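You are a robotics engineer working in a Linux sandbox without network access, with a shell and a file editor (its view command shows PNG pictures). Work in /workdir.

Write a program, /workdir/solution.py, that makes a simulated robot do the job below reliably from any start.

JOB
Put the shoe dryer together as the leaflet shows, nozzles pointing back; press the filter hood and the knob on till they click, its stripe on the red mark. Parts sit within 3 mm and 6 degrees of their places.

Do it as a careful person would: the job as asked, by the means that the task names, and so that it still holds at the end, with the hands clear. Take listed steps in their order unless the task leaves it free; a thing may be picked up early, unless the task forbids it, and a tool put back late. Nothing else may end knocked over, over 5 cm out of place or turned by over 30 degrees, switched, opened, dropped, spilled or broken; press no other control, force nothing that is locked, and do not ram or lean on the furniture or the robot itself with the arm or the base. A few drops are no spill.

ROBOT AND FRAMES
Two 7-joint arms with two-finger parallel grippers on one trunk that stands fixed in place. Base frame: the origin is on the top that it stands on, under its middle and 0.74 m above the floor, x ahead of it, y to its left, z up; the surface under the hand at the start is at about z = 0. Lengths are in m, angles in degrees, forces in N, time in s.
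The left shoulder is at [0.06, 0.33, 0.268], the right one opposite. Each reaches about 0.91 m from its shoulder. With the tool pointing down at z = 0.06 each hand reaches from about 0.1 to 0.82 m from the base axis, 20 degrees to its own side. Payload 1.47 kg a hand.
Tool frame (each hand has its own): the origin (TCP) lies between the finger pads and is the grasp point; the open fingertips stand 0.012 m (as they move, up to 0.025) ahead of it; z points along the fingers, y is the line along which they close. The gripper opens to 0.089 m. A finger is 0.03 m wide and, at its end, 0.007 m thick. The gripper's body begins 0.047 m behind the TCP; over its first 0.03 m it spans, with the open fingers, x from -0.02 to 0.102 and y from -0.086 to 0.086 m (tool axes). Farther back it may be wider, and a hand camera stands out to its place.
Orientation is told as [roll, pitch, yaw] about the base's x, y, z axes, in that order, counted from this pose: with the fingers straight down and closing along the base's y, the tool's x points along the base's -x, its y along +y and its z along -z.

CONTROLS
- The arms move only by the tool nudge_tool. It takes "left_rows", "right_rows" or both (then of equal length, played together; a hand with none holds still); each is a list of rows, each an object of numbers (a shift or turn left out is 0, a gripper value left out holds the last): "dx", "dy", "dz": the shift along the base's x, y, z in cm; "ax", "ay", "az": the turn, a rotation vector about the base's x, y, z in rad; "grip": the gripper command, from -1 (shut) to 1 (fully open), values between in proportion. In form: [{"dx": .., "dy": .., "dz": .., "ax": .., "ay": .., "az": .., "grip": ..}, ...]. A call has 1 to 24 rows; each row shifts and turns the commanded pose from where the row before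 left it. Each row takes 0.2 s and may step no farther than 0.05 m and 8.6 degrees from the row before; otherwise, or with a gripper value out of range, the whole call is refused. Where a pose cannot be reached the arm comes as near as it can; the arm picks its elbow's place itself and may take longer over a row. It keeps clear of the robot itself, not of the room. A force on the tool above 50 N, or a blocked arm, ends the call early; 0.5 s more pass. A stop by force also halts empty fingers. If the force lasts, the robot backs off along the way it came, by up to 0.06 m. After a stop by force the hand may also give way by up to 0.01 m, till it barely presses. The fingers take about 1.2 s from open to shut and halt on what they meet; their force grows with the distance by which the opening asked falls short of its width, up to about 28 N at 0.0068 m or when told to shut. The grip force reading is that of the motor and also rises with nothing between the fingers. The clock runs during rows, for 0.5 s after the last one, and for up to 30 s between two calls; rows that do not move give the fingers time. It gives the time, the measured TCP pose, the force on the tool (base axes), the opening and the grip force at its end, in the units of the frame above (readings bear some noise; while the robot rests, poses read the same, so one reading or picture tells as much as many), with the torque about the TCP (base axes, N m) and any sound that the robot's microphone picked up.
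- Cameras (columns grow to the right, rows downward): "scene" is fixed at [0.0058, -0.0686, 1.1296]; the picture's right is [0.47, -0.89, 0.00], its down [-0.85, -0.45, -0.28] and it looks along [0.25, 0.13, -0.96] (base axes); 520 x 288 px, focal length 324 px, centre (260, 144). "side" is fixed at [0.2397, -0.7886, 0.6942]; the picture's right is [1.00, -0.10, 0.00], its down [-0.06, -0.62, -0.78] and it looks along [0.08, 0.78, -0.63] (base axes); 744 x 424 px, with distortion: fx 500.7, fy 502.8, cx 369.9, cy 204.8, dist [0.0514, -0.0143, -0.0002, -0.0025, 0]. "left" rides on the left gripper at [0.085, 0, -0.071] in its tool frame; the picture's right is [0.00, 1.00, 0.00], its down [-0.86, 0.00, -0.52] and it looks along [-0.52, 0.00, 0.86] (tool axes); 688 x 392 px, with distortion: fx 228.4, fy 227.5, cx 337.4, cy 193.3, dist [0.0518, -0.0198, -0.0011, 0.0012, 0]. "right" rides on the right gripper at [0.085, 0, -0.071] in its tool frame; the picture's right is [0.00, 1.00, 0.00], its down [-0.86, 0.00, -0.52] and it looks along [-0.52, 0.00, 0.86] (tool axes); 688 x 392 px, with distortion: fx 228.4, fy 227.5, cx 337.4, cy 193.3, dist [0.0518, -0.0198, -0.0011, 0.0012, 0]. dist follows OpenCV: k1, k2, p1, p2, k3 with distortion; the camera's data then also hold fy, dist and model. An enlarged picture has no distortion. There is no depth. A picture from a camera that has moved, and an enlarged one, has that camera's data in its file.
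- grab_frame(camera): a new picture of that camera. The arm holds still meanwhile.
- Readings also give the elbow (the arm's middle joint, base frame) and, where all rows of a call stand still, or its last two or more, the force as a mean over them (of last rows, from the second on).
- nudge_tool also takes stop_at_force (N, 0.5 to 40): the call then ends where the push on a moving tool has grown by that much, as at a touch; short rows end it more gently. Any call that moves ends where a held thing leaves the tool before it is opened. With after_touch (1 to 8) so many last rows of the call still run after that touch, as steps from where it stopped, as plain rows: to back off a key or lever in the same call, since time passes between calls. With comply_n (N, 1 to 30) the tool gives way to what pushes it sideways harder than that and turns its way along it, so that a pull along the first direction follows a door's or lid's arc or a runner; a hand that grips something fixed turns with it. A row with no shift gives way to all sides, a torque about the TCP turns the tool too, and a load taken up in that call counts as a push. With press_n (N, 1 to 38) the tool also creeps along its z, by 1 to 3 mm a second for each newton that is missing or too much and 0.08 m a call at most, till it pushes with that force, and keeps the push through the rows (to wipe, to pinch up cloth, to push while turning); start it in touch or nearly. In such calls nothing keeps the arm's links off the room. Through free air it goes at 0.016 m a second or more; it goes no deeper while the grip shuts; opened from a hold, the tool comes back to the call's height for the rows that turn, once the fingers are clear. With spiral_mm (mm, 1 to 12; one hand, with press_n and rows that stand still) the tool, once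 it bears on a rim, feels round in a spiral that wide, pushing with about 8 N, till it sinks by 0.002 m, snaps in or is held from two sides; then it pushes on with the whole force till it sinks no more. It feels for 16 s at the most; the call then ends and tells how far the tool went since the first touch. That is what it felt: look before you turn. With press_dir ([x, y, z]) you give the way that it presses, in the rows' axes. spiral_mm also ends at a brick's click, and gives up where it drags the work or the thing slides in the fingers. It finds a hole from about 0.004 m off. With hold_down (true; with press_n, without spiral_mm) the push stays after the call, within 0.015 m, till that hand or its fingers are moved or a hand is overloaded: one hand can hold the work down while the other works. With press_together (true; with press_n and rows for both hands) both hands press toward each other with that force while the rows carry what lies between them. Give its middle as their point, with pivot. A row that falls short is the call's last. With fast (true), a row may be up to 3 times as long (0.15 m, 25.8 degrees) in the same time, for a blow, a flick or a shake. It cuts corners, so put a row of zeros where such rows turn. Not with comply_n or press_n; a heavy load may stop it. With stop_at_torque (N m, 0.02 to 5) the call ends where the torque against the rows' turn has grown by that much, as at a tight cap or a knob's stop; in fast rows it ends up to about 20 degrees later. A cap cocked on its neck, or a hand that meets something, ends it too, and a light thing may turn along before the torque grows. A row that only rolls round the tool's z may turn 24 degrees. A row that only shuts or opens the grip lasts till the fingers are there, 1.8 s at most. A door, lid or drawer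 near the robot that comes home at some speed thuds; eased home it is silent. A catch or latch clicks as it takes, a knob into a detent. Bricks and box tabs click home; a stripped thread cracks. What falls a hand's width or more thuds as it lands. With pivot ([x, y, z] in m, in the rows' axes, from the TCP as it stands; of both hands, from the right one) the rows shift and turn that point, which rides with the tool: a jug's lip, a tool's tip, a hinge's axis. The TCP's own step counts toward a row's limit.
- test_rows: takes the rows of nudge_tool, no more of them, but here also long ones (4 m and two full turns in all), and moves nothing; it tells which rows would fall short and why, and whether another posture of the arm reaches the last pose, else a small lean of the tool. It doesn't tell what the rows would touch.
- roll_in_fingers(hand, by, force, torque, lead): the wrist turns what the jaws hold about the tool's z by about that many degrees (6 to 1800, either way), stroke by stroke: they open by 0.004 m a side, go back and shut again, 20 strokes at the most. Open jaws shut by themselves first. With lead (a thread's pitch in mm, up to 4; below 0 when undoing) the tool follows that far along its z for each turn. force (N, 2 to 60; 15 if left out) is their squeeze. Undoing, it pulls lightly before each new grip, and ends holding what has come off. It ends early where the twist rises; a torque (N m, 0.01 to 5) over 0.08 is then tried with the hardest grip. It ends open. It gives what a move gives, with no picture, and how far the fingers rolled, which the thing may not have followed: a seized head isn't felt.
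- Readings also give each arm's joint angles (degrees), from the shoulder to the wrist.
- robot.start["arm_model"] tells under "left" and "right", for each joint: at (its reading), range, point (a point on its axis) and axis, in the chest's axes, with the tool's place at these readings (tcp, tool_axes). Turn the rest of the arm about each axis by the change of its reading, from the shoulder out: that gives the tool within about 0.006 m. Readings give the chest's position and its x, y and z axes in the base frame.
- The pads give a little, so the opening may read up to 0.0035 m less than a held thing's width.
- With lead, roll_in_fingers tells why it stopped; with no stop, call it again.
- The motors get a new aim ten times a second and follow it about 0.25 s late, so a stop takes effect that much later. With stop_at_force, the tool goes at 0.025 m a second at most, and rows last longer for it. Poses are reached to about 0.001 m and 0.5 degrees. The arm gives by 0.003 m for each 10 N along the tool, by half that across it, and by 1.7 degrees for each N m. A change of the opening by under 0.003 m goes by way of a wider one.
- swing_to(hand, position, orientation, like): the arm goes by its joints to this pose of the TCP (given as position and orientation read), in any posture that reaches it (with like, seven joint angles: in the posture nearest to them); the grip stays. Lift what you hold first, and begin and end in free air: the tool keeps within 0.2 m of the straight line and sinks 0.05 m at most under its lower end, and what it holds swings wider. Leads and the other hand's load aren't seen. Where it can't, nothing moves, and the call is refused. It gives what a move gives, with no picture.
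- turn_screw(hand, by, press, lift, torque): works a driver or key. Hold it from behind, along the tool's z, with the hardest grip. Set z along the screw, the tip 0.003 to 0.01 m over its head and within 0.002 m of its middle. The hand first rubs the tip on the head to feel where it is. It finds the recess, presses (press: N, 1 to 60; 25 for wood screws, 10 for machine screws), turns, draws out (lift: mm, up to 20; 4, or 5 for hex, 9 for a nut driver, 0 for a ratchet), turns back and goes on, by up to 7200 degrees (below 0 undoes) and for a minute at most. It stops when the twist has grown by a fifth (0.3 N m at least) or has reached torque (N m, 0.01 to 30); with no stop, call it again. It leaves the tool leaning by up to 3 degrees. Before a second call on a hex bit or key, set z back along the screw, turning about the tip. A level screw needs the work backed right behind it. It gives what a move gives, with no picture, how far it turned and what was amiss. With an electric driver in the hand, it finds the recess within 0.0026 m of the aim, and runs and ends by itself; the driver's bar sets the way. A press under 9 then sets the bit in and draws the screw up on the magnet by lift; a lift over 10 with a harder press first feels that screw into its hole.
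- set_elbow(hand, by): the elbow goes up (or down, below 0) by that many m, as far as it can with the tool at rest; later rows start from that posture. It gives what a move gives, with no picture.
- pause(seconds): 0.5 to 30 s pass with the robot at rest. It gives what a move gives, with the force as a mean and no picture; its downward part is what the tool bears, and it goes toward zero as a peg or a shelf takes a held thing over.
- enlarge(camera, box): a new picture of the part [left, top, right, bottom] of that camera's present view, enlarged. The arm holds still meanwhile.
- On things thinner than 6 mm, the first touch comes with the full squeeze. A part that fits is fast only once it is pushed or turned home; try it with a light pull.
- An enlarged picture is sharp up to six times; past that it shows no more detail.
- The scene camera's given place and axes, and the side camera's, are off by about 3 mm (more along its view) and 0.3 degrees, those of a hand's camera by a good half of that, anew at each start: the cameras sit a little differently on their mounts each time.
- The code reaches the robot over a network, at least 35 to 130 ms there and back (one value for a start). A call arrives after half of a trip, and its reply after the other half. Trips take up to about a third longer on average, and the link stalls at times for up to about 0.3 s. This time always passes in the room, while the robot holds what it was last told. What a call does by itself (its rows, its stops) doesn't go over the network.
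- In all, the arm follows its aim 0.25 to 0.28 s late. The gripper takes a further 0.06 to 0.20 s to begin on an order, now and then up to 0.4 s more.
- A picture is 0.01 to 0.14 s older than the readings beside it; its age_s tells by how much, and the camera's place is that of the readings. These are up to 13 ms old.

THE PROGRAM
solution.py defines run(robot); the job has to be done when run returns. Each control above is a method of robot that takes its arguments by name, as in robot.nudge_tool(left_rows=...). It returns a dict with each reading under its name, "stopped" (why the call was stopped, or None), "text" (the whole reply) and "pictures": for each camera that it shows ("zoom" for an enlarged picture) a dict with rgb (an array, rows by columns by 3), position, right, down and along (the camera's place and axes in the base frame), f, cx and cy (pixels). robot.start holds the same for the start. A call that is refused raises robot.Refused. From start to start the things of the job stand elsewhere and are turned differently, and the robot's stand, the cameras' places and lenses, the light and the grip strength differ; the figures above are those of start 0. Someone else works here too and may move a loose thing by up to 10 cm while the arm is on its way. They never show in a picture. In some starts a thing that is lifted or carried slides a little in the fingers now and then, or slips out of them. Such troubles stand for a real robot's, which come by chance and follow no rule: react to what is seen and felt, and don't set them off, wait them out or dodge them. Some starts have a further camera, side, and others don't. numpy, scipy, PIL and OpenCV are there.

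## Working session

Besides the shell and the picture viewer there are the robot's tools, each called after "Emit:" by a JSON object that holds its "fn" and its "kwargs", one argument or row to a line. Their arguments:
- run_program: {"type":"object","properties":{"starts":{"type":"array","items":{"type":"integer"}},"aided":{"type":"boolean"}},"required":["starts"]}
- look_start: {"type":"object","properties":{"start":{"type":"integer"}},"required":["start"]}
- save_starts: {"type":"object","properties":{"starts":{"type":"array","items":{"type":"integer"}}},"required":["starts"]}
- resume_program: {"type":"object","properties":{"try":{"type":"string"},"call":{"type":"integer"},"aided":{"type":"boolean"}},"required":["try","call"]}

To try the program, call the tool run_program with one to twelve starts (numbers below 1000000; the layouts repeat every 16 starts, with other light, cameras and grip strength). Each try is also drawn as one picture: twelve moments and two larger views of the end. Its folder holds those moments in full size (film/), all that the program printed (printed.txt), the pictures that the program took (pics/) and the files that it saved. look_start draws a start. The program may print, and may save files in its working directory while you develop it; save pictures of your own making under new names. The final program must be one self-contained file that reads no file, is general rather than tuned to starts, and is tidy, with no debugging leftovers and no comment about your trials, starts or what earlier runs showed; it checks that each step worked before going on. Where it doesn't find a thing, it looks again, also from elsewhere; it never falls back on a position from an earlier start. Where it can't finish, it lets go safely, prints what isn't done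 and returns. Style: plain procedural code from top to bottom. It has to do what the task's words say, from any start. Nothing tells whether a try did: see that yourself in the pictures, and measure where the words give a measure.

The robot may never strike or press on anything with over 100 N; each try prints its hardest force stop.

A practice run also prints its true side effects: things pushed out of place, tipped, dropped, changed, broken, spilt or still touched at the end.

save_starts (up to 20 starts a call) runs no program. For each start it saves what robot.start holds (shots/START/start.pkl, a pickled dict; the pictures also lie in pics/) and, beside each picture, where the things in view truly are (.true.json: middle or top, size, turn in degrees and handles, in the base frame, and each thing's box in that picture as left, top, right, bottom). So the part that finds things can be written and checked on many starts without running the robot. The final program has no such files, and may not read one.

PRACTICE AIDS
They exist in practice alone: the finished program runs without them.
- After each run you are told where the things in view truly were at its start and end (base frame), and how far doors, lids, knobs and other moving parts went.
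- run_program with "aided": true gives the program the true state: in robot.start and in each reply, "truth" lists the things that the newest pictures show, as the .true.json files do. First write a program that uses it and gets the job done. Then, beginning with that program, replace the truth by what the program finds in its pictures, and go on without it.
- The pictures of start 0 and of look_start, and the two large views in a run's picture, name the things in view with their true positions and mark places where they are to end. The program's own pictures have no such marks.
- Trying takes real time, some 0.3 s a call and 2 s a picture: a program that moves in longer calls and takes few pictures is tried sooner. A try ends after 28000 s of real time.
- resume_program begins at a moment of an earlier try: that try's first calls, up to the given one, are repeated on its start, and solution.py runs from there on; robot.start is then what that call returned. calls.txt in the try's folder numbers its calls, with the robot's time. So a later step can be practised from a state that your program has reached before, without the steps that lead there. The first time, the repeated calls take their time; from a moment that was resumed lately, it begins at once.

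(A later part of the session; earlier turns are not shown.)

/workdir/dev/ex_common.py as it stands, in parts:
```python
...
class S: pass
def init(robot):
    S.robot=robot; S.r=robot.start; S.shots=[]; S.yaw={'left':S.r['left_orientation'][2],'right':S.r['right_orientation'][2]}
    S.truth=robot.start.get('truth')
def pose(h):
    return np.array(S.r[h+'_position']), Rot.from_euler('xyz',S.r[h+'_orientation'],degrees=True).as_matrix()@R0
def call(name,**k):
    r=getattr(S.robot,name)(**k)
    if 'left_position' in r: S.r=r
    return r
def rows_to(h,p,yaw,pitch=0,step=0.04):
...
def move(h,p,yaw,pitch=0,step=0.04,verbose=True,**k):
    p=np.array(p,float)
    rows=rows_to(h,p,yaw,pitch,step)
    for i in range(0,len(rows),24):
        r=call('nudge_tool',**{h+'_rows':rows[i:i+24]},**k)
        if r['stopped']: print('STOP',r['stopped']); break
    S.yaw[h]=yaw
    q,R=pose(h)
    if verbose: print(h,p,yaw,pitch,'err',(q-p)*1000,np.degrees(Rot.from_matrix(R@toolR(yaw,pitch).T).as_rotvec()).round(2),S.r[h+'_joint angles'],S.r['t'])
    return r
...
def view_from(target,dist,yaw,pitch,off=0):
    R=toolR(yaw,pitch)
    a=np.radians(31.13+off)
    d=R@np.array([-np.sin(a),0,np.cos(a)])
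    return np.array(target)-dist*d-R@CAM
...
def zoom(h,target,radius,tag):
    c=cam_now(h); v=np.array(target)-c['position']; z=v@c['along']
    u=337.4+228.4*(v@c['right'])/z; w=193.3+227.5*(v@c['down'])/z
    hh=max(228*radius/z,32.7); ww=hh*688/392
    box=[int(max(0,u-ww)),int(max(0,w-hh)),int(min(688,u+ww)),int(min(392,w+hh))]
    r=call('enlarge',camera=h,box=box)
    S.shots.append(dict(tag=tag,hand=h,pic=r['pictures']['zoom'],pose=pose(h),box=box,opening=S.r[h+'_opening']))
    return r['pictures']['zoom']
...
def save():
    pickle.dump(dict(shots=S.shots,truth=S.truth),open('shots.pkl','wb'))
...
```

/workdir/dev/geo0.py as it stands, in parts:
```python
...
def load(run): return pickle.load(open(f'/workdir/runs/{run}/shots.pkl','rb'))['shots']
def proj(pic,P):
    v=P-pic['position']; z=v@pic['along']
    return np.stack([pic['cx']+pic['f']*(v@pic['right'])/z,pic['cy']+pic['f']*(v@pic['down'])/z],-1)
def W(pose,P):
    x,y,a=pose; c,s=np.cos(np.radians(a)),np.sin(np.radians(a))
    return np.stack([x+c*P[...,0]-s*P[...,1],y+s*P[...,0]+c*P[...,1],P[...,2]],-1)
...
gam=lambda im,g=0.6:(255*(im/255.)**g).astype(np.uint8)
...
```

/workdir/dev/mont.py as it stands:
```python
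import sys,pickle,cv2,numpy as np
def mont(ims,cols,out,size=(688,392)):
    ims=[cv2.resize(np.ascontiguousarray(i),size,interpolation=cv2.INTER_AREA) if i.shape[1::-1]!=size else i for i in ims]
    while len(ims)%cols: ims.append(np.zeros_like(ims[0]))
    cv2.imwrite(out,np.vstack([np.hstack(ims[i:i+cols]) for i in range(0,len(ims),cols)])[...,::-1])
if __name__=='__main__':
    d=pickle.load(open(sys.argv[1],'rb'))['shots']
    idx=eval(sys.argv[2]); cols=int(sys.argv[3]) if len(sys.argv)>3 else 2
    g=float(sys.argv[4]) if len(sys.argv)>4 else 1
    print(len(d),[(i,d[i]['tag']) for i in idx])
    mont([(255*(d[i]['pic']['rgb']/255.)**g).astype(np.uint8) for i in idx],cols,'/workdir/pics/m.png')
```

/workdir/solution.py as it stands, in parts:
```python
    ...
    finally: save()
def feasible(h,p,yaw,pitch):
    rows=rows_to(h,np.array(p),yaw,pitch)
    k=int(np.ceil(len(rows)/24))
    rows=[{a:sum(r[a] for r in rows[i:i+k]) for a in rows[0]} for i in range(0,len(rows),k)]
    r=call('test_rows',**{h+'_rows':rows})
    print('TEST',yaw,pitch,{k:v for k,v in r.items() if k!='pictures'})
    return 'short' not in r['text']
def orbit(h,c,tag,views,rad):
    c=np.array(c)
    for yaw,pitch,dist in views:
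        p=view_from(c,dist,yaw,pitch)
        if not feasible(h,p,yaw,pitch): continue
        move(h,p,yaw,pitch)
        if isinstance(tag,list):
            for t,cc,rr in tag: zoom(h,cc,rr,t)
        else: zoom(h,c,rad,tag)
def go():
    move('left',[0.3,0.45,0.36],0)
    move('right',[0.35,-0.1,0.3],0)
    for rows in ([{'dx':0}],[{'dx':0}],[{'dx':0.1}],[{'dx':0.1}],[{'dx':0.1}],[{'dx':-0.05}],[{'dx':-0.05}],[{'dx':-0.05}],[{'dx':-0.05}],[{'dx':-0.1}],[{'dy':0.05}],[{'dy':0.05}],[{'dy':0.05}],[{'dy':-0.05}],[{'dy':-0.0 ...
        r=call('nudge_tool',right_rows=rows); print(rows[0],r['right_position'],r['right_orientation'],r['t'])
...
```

View /workdir/pics/m.png

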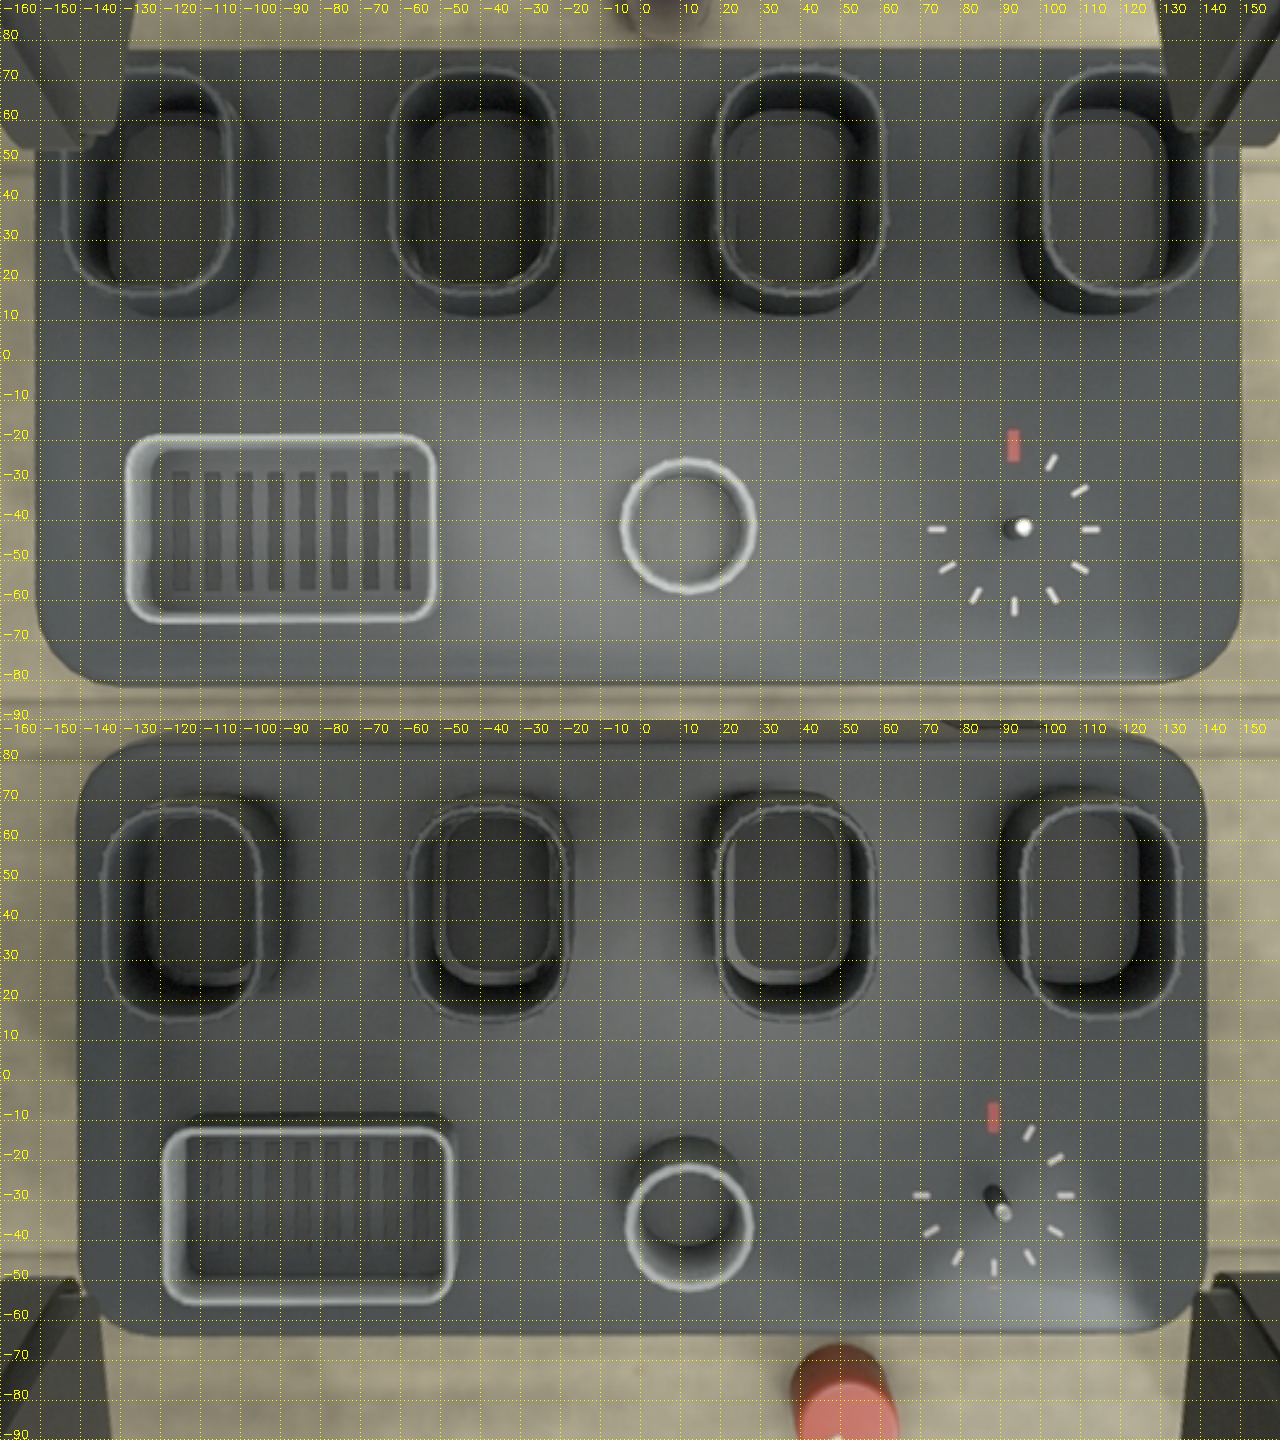

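```bash
cd /workdir/dev && cat > geo.py <<'E'
from geo0 import *
from scipy.optimize import least_squares
KIND={'light':(.3,.4,.3),'dark':(-.3,-.4,-.3),'red':(1,-1,0),'teal':(-1,.5,.5),'purple':(0.2,-1,0.8),'yellow':(.5,.5,-1),'pale':(0,0,1),'any':(0,0,0)}
def ring(w,l,r,z,x=0,y=0,n=5):
    a=np.radians(np.concatenate([q*90+np.linspace(0,90,n) for q in range(4)]))
    sx=np.repeat([1,-1,-1,1],n); sy=np.repeat([1,1,-1,-1],n)
    return np.c_[x+sx*(w/2-r)+r*np.cos(a),y+sy*(l/2-r)+r*np.sin(a),np.full(4*n,z)]
def disc(r,z,x=0,y=0,n=32):
    a=np.arange(n)*2*np.pi/n
    return np.c_[x+r*np.cos(a),y+r*np.sin(a),np.full(n,z)]
def bar(w,l,z,x=0,y=0,turn=0,out=0):
    p=np.array([[w/2,l/2],[-w/2,l/2],[-w/2,-l/2],[w/2,-l/2]])+[0,out]
    c,s=np.cos(np.radians(turn)),np.sin(np.radians(turn))
    return np.c_[x+c*p[:,0]-s*p[:,1],y+s*p[:,0]+c*p[:,1],np.full(4,z)]
def unit(v): return v/np.maximum(np.linalg.norm(v,axis=-1,keepdims=True),1e-12)
def mark(V,kind):
    A,B=V,np.roll(V,-1,0); up=np.tile([0,0,1.],(len(A),1))
    return np.c_[A,B,up,-up,np.tile(KIND[kind],(len(A),1))]
def loft(rings,kind):
    V=np.array(rings); N=np.roll(V,-1,1)
    F=unit(np.cross(N[1:]-V[:-1],V[1:]-N[:-1]))
    cap=lambda r: np.tile(unit(np.cross(r-r.mean(0),np.roll(r,-1,0)-r.mean(0)).sum(0)),(1,len(r),1))
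    G=np.concatenate([-cap(V[0]),F,cap(V[-1])])
    E=np.concatenate([np.concatenate([V,N,G[1:],G[:-1]],2).reshape(-1,12),np.concatenate([V[:-1],V[1:],np.roll(F,1,1),F],2).reshape(-1,12)])
    E=np.concatenate([E,E[:,[3,4,5,0,1,2,9,10,11,6,7,8]]])
    return np.c_[E,np.tile(KIND[kind],(len(E),1))]
def fixed(pic,pose,m):
    p,R=pose; D=Rot.from_rotvec(R@m[3:6]*1e-3).as_matrix()
    q=dict(pic); q['position']=pic['position']+R@m[:3]*1e-3
    for k in ('right','down','along'): q[k]=D@pic[k]
    if len(m)>6: q['f']=pic['f']*(1+m[6]*1e-3)
    return q
def toW(pose,P):
    if len(pose)==3: return W((pose[0]*1e-3,pose[1]*1e-3,pose[2]),P*1e-3)
    R=Rot.from_euler('xyz',[pose[4],pose[5],pose[2]],degrees=True).as_matrix()
    return (P@R.T+[pose[0],pose[1],pose[3]])*1e-3
def measure(pic,E,pose,reach,gap=1.5,minresp=4,solid=None):
    L=np.linalg.norm(E[:,3:6]-E[:,:3],axis=1); n=np.where(L>0.3,np.maximum(1,np.round(L/gap)),0).astype(int)
    e=np.repeat(np.arange(len(E)),n); t=np.concatenate([(np.arange(k)+.5)/k for k in n if k])
    Pl=E[e,:3]*(1-t[:,None])+E[e,3:6]*t[:,None]; P=toW(pose,Pl); o=toW(pose,np.zeros(3))
    v=pic['position']-P
    ok=(((toW(pose,E[e,6:9])-o)*v).sum(1)>0)&(((toW(pose,E[e,9:12])-o)*v).sum(1)<0)&(-v@pic['along']>0.02)
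    uv=proj(pic,P); T=unit(proj(pic,toW(pose,Pl+0.1*unit(E[e,3:6]-E[e,:3])))-uv); N=np.c_[-T[:,1],T[:,0]]
    h,w=pic['rgb'].shape[:2]
    ok&=(uv[:,0]>reach+3)&(uv[:,0]<w-reach-4)&(uv[:,1]>reach+3)&(uv[:,1]<h-reach-4)
    if solid is not None and ok.any():
        m=np.zeros((h,w),np.uint8); U=proj(pic,toW(pose,np.array(solid)))
        for i in range(len(U)-1): cv2.fillConvexPoly(m,cv2.convexHull(np.round(U[i:i+2].reshape(-1,2)*8).astype(np.int32)),1,shift=3)
        q=np.clip(np.round(uv+2.5*N).astype(int),0,[w-1,h-1]); sil=np.abs(E[e,6:9]+E[e,9:12]).sum(1)>1e-6
        ok&=~(sil&(m[q[:,1],q[:,0]]>0))
    e,t,uv,N=e[ok],t[ok],uv[ok],N[ok]
    if not len(e): return e,t,uv,N
    s=np.arange(-reach-2,reach+3.)
    Q=(uv[:,None]+s[None,:,None]*N[:,None]).astype(np.float32)
    if 'blur' not in pic: pic['blur']=cv2.GaussianBlur(pic['rgb'].astype(np.float32),(0,0),0.9)
    C=cv2.remap(pic['blur'],Q[...,0],Q[...,1],cv2.INTER_LINEAR); D=(C[:,:-2]-C[:,2:])/2
    Wt=E[e,12:15]; G=np.where(np.abs(Wt).sum(1)[:,None]>0,(D*Wt[:,None]).sum(2),np.linalg.norm(D,axis=2)*0.6)
    mid=G[:,1:-1]; pk=(mid>=G[:,:-2])&(mid>G[:,2:])
    sc=np.where(pk,mid,0)*np.exp(-0.5*(s[2:-2]/(reach*0.7))**2); k=sc.argmax(1); i=np.arange(len(k))
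    a,b,c=G[i,k],G[i,k+1],G[i,k+2]; d=s[k+2]+0.5*(a-c)/np.minimum(a-2*b+c,-1e-6)
    ok=(b>minresp)&pk[i,k]
    return e[ok],t[ok],(uv+d[:,None]*N)[ok],N[ok]
def fit(model,par,free,shots,reaches,gap=1.5,minresp=4,solid=None,verbose=True):
    """par: dict of scalars or arrays; shots carry 'm' (mount key) and 'p' (pose key)"""
    par={k:np.array(v,float) for k,v in par.items()}
    for s in shots: s['pic']['blur']=cv2.GaussianBlur(s['pic']['rgb'].astype(np.float32),(0,0),0.9)
    for reach in reaches:
        fr=free
        if isinstance(reach,tuple): reach,fr=reach
        E=model(par); so=solid(par) if solid else None
        M=[measure(fixed(s['pic'],s['pose'],par[s['m']]),E,par[s['p']],reach,gap,minresp,so) for s in shots]
        x0=np.concatenate([par[k].ravel() for k in fr])
        def unpack(x):
            q=dict(par); i=0
            for k in fr: q[k]=x[i:i+par[k].size].reshape(par[k].shape); i+=par[k].size
            return q
        def res(x,split=False):
            q=unpack(x); E=model(q); r=[]
            for s,(e,t,uv,N) in zip(shots,M):
                P=toW(q[s['p']],E[e,:3]*(1-t[:,None])+E[e,3:6]*t[:,None])
                r.append(((proj(fixed(s['pic'],s['pose'],q[s['m']]),P)-uv)*N).sum(1))
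            return r if split else np.concatenate(r+[(x-x0)*0.3])
        o=least_squares(res,x0,loss='cauchy',f_scale=max(0.5,reach/5),diff_step=None,max_nfev=12)
        par=unpack(o.x); r=res(o.x,True)
        if verbose: print(reach,sum(map(len,r)),'med',np.median(np.abs(np.concatenate(r))).round(3))
    print('per shot',np.array([np.median(np.abs(x)) if len(x) else -1 for x in r]).round(2))
    print({k:np.round(par[k],2).tolist() for k in free})
    return par
def draw(model,par,s,solid=None,scale=1):
    pic=fixed(s['pic'],s['pose'],par[s['m']]); E=model(par); pose=par[s['p']]
    im=cv2.resize(gam(pic['rgb']),None,fx=scale,fy=scale); o=toW(pose,np.zeros(3))
    A,B=toW(pose,E[:,:3]),toW(pose,E[:,3:6]); v=pic['position']-(A+B)/2
    ok=(((toW(pose,E[:,6:9])-o)*v).sum(1)>0)&(((toW(pose,E[:,9:12])-o)*v).sum(1)<0)&(-v@pic['along']>0.02)
    for a,b in zip(proj(pic,A[ok]),proj(pic,B[ok])):
        cv2.line(im,tuple((((a+.5)*scale-.5)*16).astype(int).tolist()),tuple((((b+.5)*scale-.5)*16).astype(int).tolist()),(255,0,255),1,cv2.LINE_AA,4)
    return im
E
cat > g_base.py <<'E'
from geo import *
from mont import mont
a=load('005_start2')[:28]; d=[s for s in load('006_start2') if s['tag'] in('shaft','well','tray')]
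for s in a: s['m']='ml'; s['p']='pose'
for s in d: s['m']='mr'; s['p']='pose'
def model(p):
    E=[]
    tw,tl,tr=p['tick']; zd=p['zd']
    for k in range(1,10): E.append(mark(bar(tw,tl,zd,94,-42,-30*k,tr),'light'))
    E.append(mark(bar(p['red'][0],p['red'][1],zd,94,-42,0,p['red'][2]),'red'))
    x,y,r,z=p['well']; E.append(loft([disc(r,56,x,y),disc(r,z,x,y)],'light'))
    x,y,w,l,r,z=p['tray']; E.append(loft([ring(w,l,r,56,x,y),ring(w,l,r,z,x,y)],'light'))
    sx,sy,sw,sl,sp,sz=p['slot']
    for k in range(8): E.append(mark(bar(sw,sl,sz,sx+(k-3.5)*sp,sy),'dark'))
    return np.concatenate(E)
par=dict(pose=(350,-5,-90),ml=np.zeros(6),mr=np.zeros(6),tick=(1.4,4.4,19.2),red=(3,8,21),zd=56.2,well=(12,-42,16.3,71.5),tray=(-87,-42,75,45,8,66),slot=(-87,-42.5,4,30,8,56.2))
F=['pose','ml','mr']
par=fit(model,par,F+['tick','red','well','tray','slot'],a+d,[(16,F),(10,F),(6,F),6,4,3,3],minresp=2)
pickle.dump(par,open('base_par.pkl','wb'))
mont([draw(model,par,s) for s in (a[1],a[7],d[0],d[1],d[2],d[5])],2,'../pics/m.png')
E
time python3 g_base.py
```

```text
16 16243 med 0.894
10 16340 med 0.774
6 16056 med 0.716
6 16058 med 0.337
4 16019 med 0.283
3 15812 med 0.269
3 15810 med 0.265
per shot [0.15 0.19 0.14 0.13 0.2  0.18 0.16 0.17 0.3  0.26 0.36 0.36 0.38 0.31 0.36 0.28 0.29 0.48 0.31 0.31 0.14 0.21 0.29 0.37 0.42 0.74 0.34 0.53 0.66 0.58 0.22 2.87 1.68 0.2  0.43 1.   0.61 1.04 1.01
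 0.15 2.04 0.9  0.21 1.03 0.67 0.24 0.84 0.72 0.21]
{'pose': [350.61, -5.47, -89.71], 'ml': [1.05, -0.75, -2.58, 0.65, -2.83, -1.83], 'mr': [0.35, -0.53, -0.67, -0.49, 0.34, -6.13], 'tick': [1.24, 4.25, 19.36], 'red': [2.67, 7.71, 21.07], 'well': [11.47, -42.05, 16.36, 71.93], 'tray': [-88.05, -41.97, 75.55, 45.88, 7.84, 65.97], 'slot': [-88.06, -41.95, 4.27, 30.16, 7.95, 55.89]}
real	0m10.591s
user	0m16.605s
sys	0m0.377s
```

View /workdir/pics/m.png

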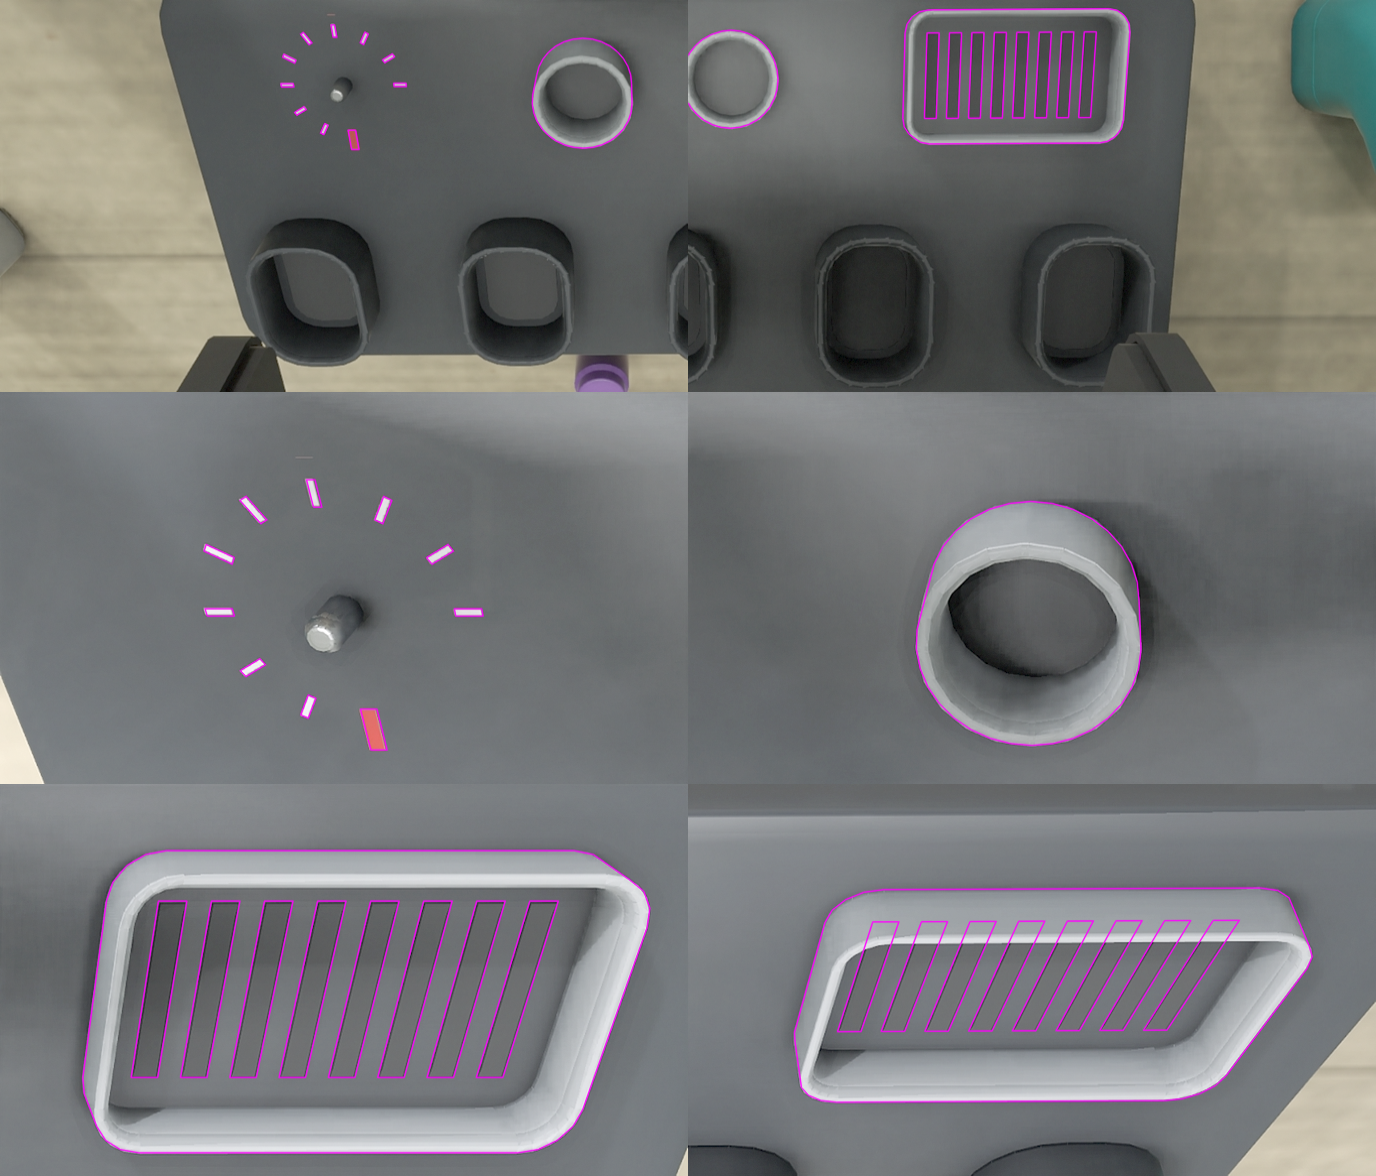

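```bash
cd /workdir/dev && cat >> g_base.py <<'E'
def shifts(model,par,shots):
  for s in shots:
    E=model(par); pic=fixed(s['pic'],s['pose'],par[s['m']]); e,t,uv,N=measure(pic,E,par[s['p']],6,minresp=3)
    if len(e)<20: continue
    r=((uv-proj(pic,toW(par[s['p']],E[e,:3]*(1-t[:,None])+E[e,3:6]*t[:,None])))*N).sum(1)
    o=least_squares(lambda x:N@x-r,[0,0],loss='cauchy',f_scale=0.5)
    print(s['tag'],s['box'],pic['f'].round(),pic['cx'],pic['cy'],pic['rgb'].shape,pic['age_s'],'shift',o.x.round(2),'left',np.median(np.abs(o.fun)).round(2))
shifts(model,par,d)
for s in d[::3]:
    p,R=s['pose']; print(R.T@(s['pic']['position']-p), R.T@s['pic']['along'], R.T@s['pic']['right'])
par['ml']=np.r_[par['ml'],0]; par['mr']=np.r_[par['mr'],0]
par=fit(model,par,F+['tick','red','well','tray','slot'],a+d,[6,4,3],minresp=2)
E
python3 g_base.py | tail -n +11
```

```text
Traceback (most recent call last):
  File "/workdir/dev/g_base.py", line 28, in <module>
    shifts(model,par,d)
    ~~~~~~^^^^^^^^^^^^^
  File "/workdir/dev/g_base.py", line 27, in shifts
    print(s['tag'],s['box'],pic['f'].round(),pic['cx'],pic['cy'],pic['rgb'].shape,pic['age_s'],'shift',o.x.round(2),'left',np.median(np.abs(o.fun)).round(2))
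                            ^^^^^^^^^^^^^^
AttributeError: 'float' object has no attribute 'round'
```

```bash
cd /workdir/dev && sed -i "s/pic\['f'\].round()/round(pic['f'])/" g_base.py && python3 g_base.py | tail -n +11
```

```text
shaft [177, 136, 292, 201] 1368 950.8 342.1 (389, 688, 3) 0.035 shift [-0.95 -0.28] left 0.42
well [267, 138, 382, 203] 1365 420.7 330.4 (389, 688, 3) 0.038 shift [-0.43  0.24] left 0.59
tray [377, 138, 492, 203] 1368 -227.1 330.3 (389, 688, 3) 0.042 shift [-0.05  0.52] left 0.2
shaft [185, 140, 300, 206] 1345 894.9 313.7 (389, 688, 3) 0.025 shift [-1.42  3.36] left 0.36
well [267, 143, 382, 209] 1343 419.5 295.7 (389, 688, 3) 0.049 shift [0.24 2.19] left 0.37
tray [367, 143, 481, 208] 1363 -164.6 300.3 (389, 688, 3) 0.039 shift [-0.08 -0.07] left 0.23
shaft [259, 226, 374, 292] 1351 466.6 -193.2 (389, 688, 3) 0.035 shift [ 0.39 -0.31] left 0.3
well [255, 171, 370, 237] 1343 489.2 131.2 (389, 688, 3) 0.028 shift [ 0.81 -0.88] left 0.48
tray [248, 62, 363, 128] 1370 533.1 777.1 (389, 688, 3) 0.032 shift [-0.22  0.26] left 0.38
shaft [263, 194, 378, 259] 1365 444.5 -4.2 (389, 688, 3) 0.025 shift [-1.34 -0.94] left 0.29
well [258, 166, 373, 232] 1341 471.5 160.7 (389, 688, 3) 0.029 shift [-1.64 -0.51] left 0.39
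tray [248, 97, 363, 163] 1355 531.4 567.5 (389, 688, 3) 0.032 shift [-0.2  -0.02] left 0.14
shaft [371, 179, 486, 244] 1365 -191.2 85.3 (389, 688, 3) 0.019 shift [-1.93 -2.13] left 0.47
well [291, 182, 406, 247] 1363 278.8 67.4 (389, 688, 3) 0.045 shift [-0.37 -1.35] left 0.4
tray [193, 181, 308, 246] 1363 856.0 73.3 (389, 688, 3) 0.039 shift [-0.11 -1.19] left 0.15
shaft [311, 50, 426, 116] 1374 160.4 848.8 (389, 688, 3) 0.035 shift [ 0.59 -1.08] left 0.88
well [305, 149, 420, 214] 1363 195.8 264.7 (389, 688, 3) 0.028 shift [ 0.57 -0.9 ] left 0.48
tray [300, 224, 415, 290] 1351 226.5 -181.5 (389, 688, 3) 0.042 shift [0.16 0.14] left 0.19
shaft [310, 86, 425, 152] 1357 167.6 632.0 (389, 688, 3) 0.045 shift [-0.16 -0.7 ] left 0.69
well [302, 154, 416, 220] 1343 218.5 231.0 (389, 688, 3) 0.049 shift [0.7  1.37] left 0.57
tray [296, 195, 410, 260] 1365 251.9 -10.2 (389, 688, 3) 0.019 shift [-0.18 -0.05] left 0.4
[ 0.0847  0.0001 -0.0706] [-0.5176 -0.0007  0.8556] [-0.0014  1.     -0.    ]
[ 0.0847  0.0002 -0.071 ] [-0.5169 -0.0008  0.856 ] [0.     1.     0.0011]
[ 0.0852  0.0002 -0.0711] [-0.5165  0.0012  0.8563] [ 0.      1.     -0.0014]
[ 0.0853  0.0002 -0.0705] [-0.5176 -0.0007  0.8557] [-0.0008  1.      0.0004]
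[ 0.0854 -0.     -0.0705] [-0.5171 -0.      0.8559] [-0.0003  1.     -0.0003]
[ 0.0853 -0.0001 -0.0706] [-0.5182 -0.0028  0.8553] [-0.0037  1.      0.001 ]
[ 0.0855 -0.0005 -0.0715] [-0.5175 -0.002   0.8557] [-0.0019  1.      0.0013]
6 16243 med 0.314
4 15994 med 0.283
3 15815 med 0.268
per shot [0.15 0.2  0.15 0.13 0.19 0.18 0.17 0.18 0.28 0.28 0.34 0.35 0.39 0.26 0.36 0.34 0.3  0.56 0.35 0.3  0.13 0.22 0.26 0.36 0.43 0.78 0.37 0.47 0.72 0.64 0.24 2.76 1.62 0.18 0.41 0.96 0.85 1.08 1.1
 0.16 2.07 0.83 0.2  0.85 0.79 0.3  0.79 0.82 0.24]
{'pose': [350.61, -5.47, -89.72], 'ml': [-0.1, -0.79, -1.13, 0.45, -2.05, -1.8, -5.81], 'mr': [-0.04, -0.56, -0.14, -0.65, 0.67, -6.08, -3.13], 'tick': [1.24, 4.24, 19.35], 'red': [2.65, 7.71, 21.07], 'well': [11.47, -42.03, 16.36, 71.92], 'tray': [-88.05, -41.97, 75.54, 45.87, 7.83, 65.98], 'slot': [-88.06, -41.95, 4.27, 30.14, 7.95, 55.91]}
```

```bash
cd /workdir/dev && python3 - <<'E'
s=open('ex_common.py').read()
s=s.replace("""    S.yaw[h]=yaw
    q,R=pose(h)""","""    S.yaw[h]=yaw
    r=call('pause',seconds=1.0)
    q,R=pose(h)""")
s+='''
def feasible(h,p,yaw,pitch):
    rows=rows_to(h,np.array(p),yaw,pitch)
    k=int(np.ceil(len(rows)/24))
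    rows=[{a:sum(r[a] for r in rows[i:i+k]) for a in rows[0]} for i in range(0,len(rows),k)]
    r=call('test_rows',**{h+'_rows':rows})
    if r['text']!='every row is in reach': print('TEST',p,yaw,pitch,r['text'])
    return r['text']=='every row is in reach'
def orbit(h,c,feats,views):
    c=np.array(c)
    for yaw,pitch,dist in views:
        p=view_from(c,dist,yaw,pitch)
        if not feasible(h,p,yaw,pitch): continue
        move(h,p,yaw,pitch)
        for t,cc,rr in feats: zoom(h,cc,rr,t)
def run(robot):
    init(robot)
    try: go()
    finally: save()
'''
open('ex_common.py','w').write(s)
E
cat > ex3.py <<'E'
def go():
    move('left',[0.3,0.45,0.36],0)
    c,s=np.cos(np.radians(-86)),np.sin(np.radians(-86))
    B=lambda x,y,z: np.array([0.38+c*x-s*y,-0.01+s*x+c*y,z])
    feats=[('base',B(0,0,0.055),0.1),('shaft',B(0.094,-0.042,0.055),0.03),('tray',B(-0.088,-0.042,0.06),0.03),('sock',B(0.076,0.04,0.07),0.04),('sock',B(-0.076,0.04,0.07),0.04)]
    orbit('right',B(0,-0.01,0.06),feats,((0,10,0.24),(0,-25,0.27),(-90,0,0.22),(-90,25,0.25),(-180,0,0.22),(-180,20,0.32),(-270,0,0.22),(-270,-25,0.27)))
    move('right',[0.25,-0.05,0.3],-180)
    feats=[('filter',[0.172,-0.016,0.01],0.04),('hood',[0.222,0.095,0.013],0.045),('knob',[0.172,-0.104,0.01],0.02)]
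    orbit('right',[0.19,0.0,0.013],feats,((-180,0,0.28),(-180,-25,0.3),(-230,0,0.28),(-130,0,0.28),(-90,0,0.28),(-40,10,0.3),(-270,0,0.28)))
    move('right',[0.35,-0.2,0.3],-180)
    feats=[('short',[0.421,-0.423,0.045],0.05),('nozzle',[0.402,-0.284,0.043],0.06),('nozzle2',[0.27,-0.405,0.043],0.06),('long',[0.193,-0.234,0.07],0.07),('cart',[0.59,-0.283,0.02],0.02)]
    orbit('right',[0.4,-0.34,0.06],feats,((-180,0,0.29),(-140,-20,0.33),(-90,0,0.29),(-90,-35,0.37),(-50,-20,0.33),(0,0,0.29),(-230,-20,0.33),(-270,0,0.29),(-270,-35,0.37),(-180,20,0.29)))
    orbit('right',[0.59,-0.283,0.02],feats[-1:],((-90,0,0.29),(0,0,0.29),(0,-30,0.33),(-180,10,0.3)))
    move('right',[0.4,-0.3,0.35],-180)
    move('right',[0.05,-0.3,0.1],-180) if feasible('right',[0.05,-0.3,0.1],-180,0) and False else None
    feasible('right',[0.15,-0.25,0.02],-180,0); feasible('right',[0.95,-0.25,0.02],-180,0); feasible('right',[0.4,-0.3,0.35],150,0); feasible('right',[0.3,0.42,0.35],-180,0); feasible('right',[0.0,0.0,0.1],-180,0)
E
cat ex_common.py ex3.py > ../solution.py
```

```text
(no output)
```

Emit:
{"fn": "run_program", "kwargs": {
  "starts": [4]
}}

```text
start 4: the program ran to its end; ended at 154 s after 218 calls; force stops 0; side effects: none; picture: runs/007_start4/film.png
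truly, at the start (base frame, m): shoe dryer base middle [0.38, -0.01, 0.038], turned -86.0 degrees; short air tube middle [0.487, 0.274, 0.045], turned -164.0 degrees; shoe nozzle middle [0.394, 0.368, 0.043], turned 45.0 degrees; long air tube middle [0.408, 0.229, 0.07], turned -27.0 degrees; shoe nozzle middle [0.242, 0.231, 0.043], turned -156.0 degrees; long air tube middle [0.193, -0.234, 0.07], turned 143.0 degrees; shoe nozzle middle [0.402, -0.284, 0.043], turned 67.0 degrees; short air tube middle [0.421, -0.423, 0.045], turned 175.0 degrees; shoe nozzle middle [0.27, -0.405, 0.043], turned 48.0 degrees; air filter middle [0.172, -0.016, 0.01], turned 10.0 degrees; scent cartridge middle [0.59, -0.283, 0.02], turned -117.0 degrees; filter hood middle [0.222, 0.095, 0.013], turned 114.0 degrees; timer knob middle [0.172, -0.104, 0.009], turned -174.0 degrees; leaflet middle [0.629, 0.016, 0.133], turned -90.0 degrees
truly, at the end (base frame, m): shoe dryer base middle [0.38, -0.01, 0.038], turned -86.0 degrees; short air tube middle [0.487, 0.274, 0.045], turned -164.0 degrees; shoe nozzle middle [0.394, 0.368, 0.043], turned 45.0 degrees; long air tube middle [0.408, 0.229, 0.07], turned -27.0 degrees; shoe nozzle middle [0.242, 0.231, 0.043], turned -156.0 degrees; long air tube middle [0.193, -0.234, 0.07], turned 143.0 degrees; shoe nozzle middle [0.402, -0.284, 0.043], turned 67.0 degrees; short air tube middle [0.421, -0.423, 0.045], turned 175.0 degrees; shoe nozzle middle [0.27, -0.405, 0.043], turned 48.0 degrees; air filter middle [0.172, -0.016, 0.01], turned 10.0 degrees; scent cartridge middle [0.59, -0.283, 0.02], turned -117.0 degrees; filter hood middle [0.222, 0.095, 0.013], turned 114.0 degrees; timer knob middle [0.172, -0.104, 0.009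], turned -174.0 degrees; new brush middle [0.41, -0.515, 0.063], turned 0.0 degrees; lint filter middle [0.266, 0.685, 0.096], turned -90.0 degrees; wall brush middle [0.336, 0.685, 0.096], turned -90.0 degrees
 -48.5, 100.6, 19.6, 88.0, 18.2] 115.6
right [ 0.4    -0.4049  0.2372] -270 0 err [ 2.2    -0.3753 -0.339 ] [-0.2 -0.   0.2] [22.9, -27.8, -30.8, 138.0, -15.3, 67.1, 90.9] 119.7
right [ 0.4    -0.568   0.2003] -270 -35 err [0.6    0.5006 0.5806] [ 0.1 -0.  -0.3] [10.0, 24.3, -67.1, 107.5, 38.4, 97.1, 21.7] 123.6
right [ 0.4004 -0.34    0.2488] -180 20 err [-1.4899  0.7    -0.9557] [-0.09  0.2   0.07] [38.3, -52.1, -34.3, 154.0, -36.8, 56.7, 27.3] 129.2
right [ 0.59   -0.2181  0.1972] -90 0 err [-0.5    -0.5247  0.961 ] [ 0.1 -0.1 -0. ] [133.6, -35.1, -107.7, 101.2, -35.4, 70.6, -54.4] 134.6
right [ 0.5251 -0.283   0.1972] 0 0 err [-0.6753 -0.1    -0.539 ] [0.2 0.2 0.1] [106.7, -48.2, -82.7, 116.8, -48.9, 77.5, -138.5] 139.4
right [ 0.4101 -0.283   0.1603] 0 -30 err [ 0.5746 -1.8    -0.1441] [-0.09 -0.2  -0.05] [63.8, -61.8, -59.5, 164.8, -82.6, 53.4, -116.1] 142.9
right [ 0.6268 -0.283   0.2151] -180 10 err [-1.4659  1.7     0.952 ] [0.1  0.   0.02] [132.8, -21.4, -120.9, 106.0, -24.3, 54.6, 21.3] 150.0
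right [ 0.4  -0.3   0.35] -180 0 err [0.7 0.5 1. ] [ 0.3 -0.1 -0.1] [130.0, 37.0, -141.8, 120.8, 22.1, 89.8, -17.8] 153.7
TEST [0.05, -0.3, 0.1] -180 0 right hand would fall short: row 7, 8, 9, 10, 11 (row 7: the arm would meet the robot's body; short by 0.018 m and 0.0 degrees; no clear posture reaches the last pose from here)
TEST [0.15, -0.25, 0.02] -180 0 right hand would fall short: row 9, 10, 11 (row 9: the arm would meet the robot's body; short by 0.038 m and 0.0 degrees; no clear posture reaches the last pose from here; it does with the tool turned by [0.0, 15.0, 0.0] degrees about the base axes)
TEST [0.95, -0.25, 0.02] -180 0 right hand would fall short: row 12, 13, 14, 15, 16, 17 (row 12: joint 1 at its end (1 is at the shoulder); short by 0.017 m and 0.0 degrees; no clear posture reaches the last pose from here)
TEST [0.4, -0.3, 0.35] 150 0 right hand would fall short: row 12, 13, 14, 15, 16, 17, 18, 19, 20, 21 (row 12: joint 1, 7 at its end (1 is at the shoulder); short by 0.002 m and 16.0 degrees; another posture of the arm reaches the last pose)
TEST [0.3, 0.42, 0.35] -180 0 right hand would fall short: row 15, 16, 17, 18, 19 (row 15: the arm is stretched; short by 0.021 m and 0.0 degrees; no clear posture reaches the last pose from here)
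TEST [0.0, 0.0, 0.1] -180 0 right hand would fall short: row 13, 14 (row 13: joint 1, 2 at its end (1 is at the shoulder); short by 0.029 m and 0.0 degrees; no clear posture reaches the last pose from here)
```

```bash
cd /workdir; grep TEST runs/007_start4/printed.txt | cut -c1-600
```

```text
TEST [0.05, -0.3, 0.1] -180 0 right hand would fall short: row 7, 8, 9, 10, 11 (row 7: the arm would meet the robot's body; short by 0.018 m and 0.0 degrees; no clear posture reaches the last pose from here)
TEST [0.15, -0.25, 0.02] -180 0 right hand would fall short: row 9, 10, 11 (row 9: the arm would meet the robot's body; short by 0.038 m and 0.0 degrees; no clear posture reaches the last pose from here; it does with the tool turned by [0.0, 15.0, 0.0] degrees about the base axes)
TEST [0.95, -0.25, 0.02] -180 0 right hand would fall short: row 12, 13, 14, 15, 16, 17 (row 12: joint 1 at its end (1 is at the shoulder); short by 0.017 m and 0.0 degrees; no clear posture reaches the last pose from here)
TEST [0.4, -0.3, 0.35] 150 0 right hand would fall short: row 12, 13, 14, 15, 16, 17, 18, 19, 20, 21 (row 12: joint 1, 7 at its end (1 is at the shoulder); short by 0.002 m and 16.0 degrees; another posture of the arm reaches the last pose)
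TEST [0.3, 0.42, 0.35] -180 0 right hand would fall short: row 15, 16, 17, 18, 19 (row 15: the arm is stretched; short by 0.021 m and 0.0 degrees; no clear posture reaches the last pose from here)
TEST [0.0, 0.0, 0.1] -180 0 right hand would fall short: row 13, 14 (row 13: joint 1, 2 at its end (1 is at the shoulder); short by 0.029 m and 0.0 degrees; no clear posture reaches the last pose from here)
```

```bash
cd /workdir/dev && cat > g_base2.py <<'E'
from geo import *
from mont import mont
d=[s for s in load('007_start4') if s['tag'] in('base','shaft','tray','sock')]
for s in d: s['m']='mr'; s['p']='pose'
def model(p):
    E=[]
    tw,tl,tr=p['tick']; zd=p['zd']
    for k in range(1,10): E.append(mark(bar(tw,tl,zd,94,-42,-30*k,tr),'light'))
    E.append(mark(bar(p['red'][0],p['red'][1],zd,94,-42,0,p['red'][2]),'red'))
    x,y,r,z=p['well']; E.append(loft([disc(r,56,x,y),disc(r,z,x,y)],'light'))
    x,y,w,l,r,z=p['tray']; E.append(loft([ring(w,l,r,56,x,y),ring(w,l,r,z,x,y)],'light'))
    sx,sy,sw,sl,sp,sz=p['slot']
    for k in range(8): E.append(mark(bar(sw,sl,sz,sx+(k-3.5)*sp,sy),'dark'))
    if 'sock' in p:
        x0,y,sp,w,l,r,z=p['sock']
        for k in range(4): E.append(loft([ring(w,l,r,56,x0+(k-1.5)*sp,y),ring(w,l,r,z,x0+(k-1.5)*sp,y)],'any'))
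        x,y,w,l,r,z=p['body']; E.append(loft([ring(w,l,r,0,x,y),ring(w,l,r,z,x,y)],'dark'))
    return np.concatenate(E)
par=pickle.load(open('base_par.pkl','rb')); par['pose']=(380.5,-10.5,-86); par['mr']=np.zeros(6); par['zd']=56.1
F=['pose','mr']
par=fit(model,par,F+['tick','red','well','tray','slot'],d,[(16,F),(10,F),(6,F),4,3],minresp=2)
par['mr']=np.r_[par['mr'],0]
par=fit(model,par,F+['tick','red','well','tray','slot'],d,[4,3],minresp=2)
par['sock']=(0,42,76,41,55,17,76); par['body']=(0,-2,302,160,20,56)
par=fit(model,par,['sock','body'],d,[10,6,4,3],minresp=1.5)
pickle.dump(par,open('base_par2.pkl','wb'))
mont([draw(model,par,d[i]) for i in (0,3,8,5,14,23)],2,'../pics/m.png')
E
time python3 g_base2.py
```

```text
16 9417 med 0.833
10 9683 med 0.599
6 9379 med 0.547
4 9099 med 0.458
3 8980 med 0.431
per shot [ 0.39  0.75  0.61 -1.   -1.    0.46  0.8   0.52  0.26  0.37  0.26  1.59  0.62  1.62  0.49  0.34  0.44  0.35  0.26  0.31  0.47  0.46  0.2  -1.   -1.    0.25  0.32  0.34 -1.   -1.    0.72  1.03  0.62
  0.27  0.4   0.7   0.82  0.38  0.42  1.1 ]
{'pose': [380.62, -10.8, -85.99], 'mr': [-0.73, 0.75, -0.42, 2.86, -4.4, 2.11], 'tick': [1.22, 4.29, 19.47], 'red': [2.56, 7.78, 21.18], 'well': [11.05, -42.04, 16.39, 72.08], 'tray': [-88.8, -42.02, 75.52, 45.56, 7.47, 66.15], 'slot': [-88.89, -41.99, 4.25, 30.15, 7.99, 55.68]}
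4 9197 med 0.456
3 8986 med 0.434
per shot [ 0.38  0.77  0.58 -1.   -1.    0.46  0.81  0.56  0.25  0.36  0.28  1.48  0.55  1.51  0.46  0.33  0.44  0.33  0.27  0.29  0.48  0.39  0.22 -1.   -1.    0.25  0.33  0.34 -1.   -1.    0.73  0.98  0.64
  0.23  0.42  0.7   0.76  0.41  0.43  1.2 ]
{'pose': [380.66, -10.7, -86.0], 'mr': [-0.73, 0.76, -0.4, 2.89, -4.44, 2.08, 1.08], 'tick': [1.22, 4.28, 19.45], 'red': [2.55, 7.77, 21.16], 'well': [11.14, -42.05, 16.37, 72.07], 'tray': [-88.61, -42.03, 75.43, 45.51, 7.47, 66.14], 'slot': [-88.7, -42.0, 4.24, 30.12, 7.98, 55.68]}
10 21459 med 0.763
6 21529 med 0.688
4 21249 med 0.639
3 20798 med 0.594
per shot [0.63 0.74 0.59 1.01 1.37 0.71 0.45 0.58 1.07 0.97 0.32 1.46 0.56 0.89 0.72 0.38 0.4  0.31 1.04 0.31 0.55 0.35 0.23 1.   0.89 0.34 0.3  0.36 1.24 0.97 0.84 1.79 0.7  2.22 1.19 0.76 1.03 0.68 0.97
 0.95]
{'sock': [-0.64, 40.55, 77.16, 39.48, 53.81, 15.17, 75.06], 'body': [-0.78, -0.08, 306.63, 161.26, 20.06, 54.71]}
real	0m14.240s
user	0m21.779s
sys	0m0.476s
```

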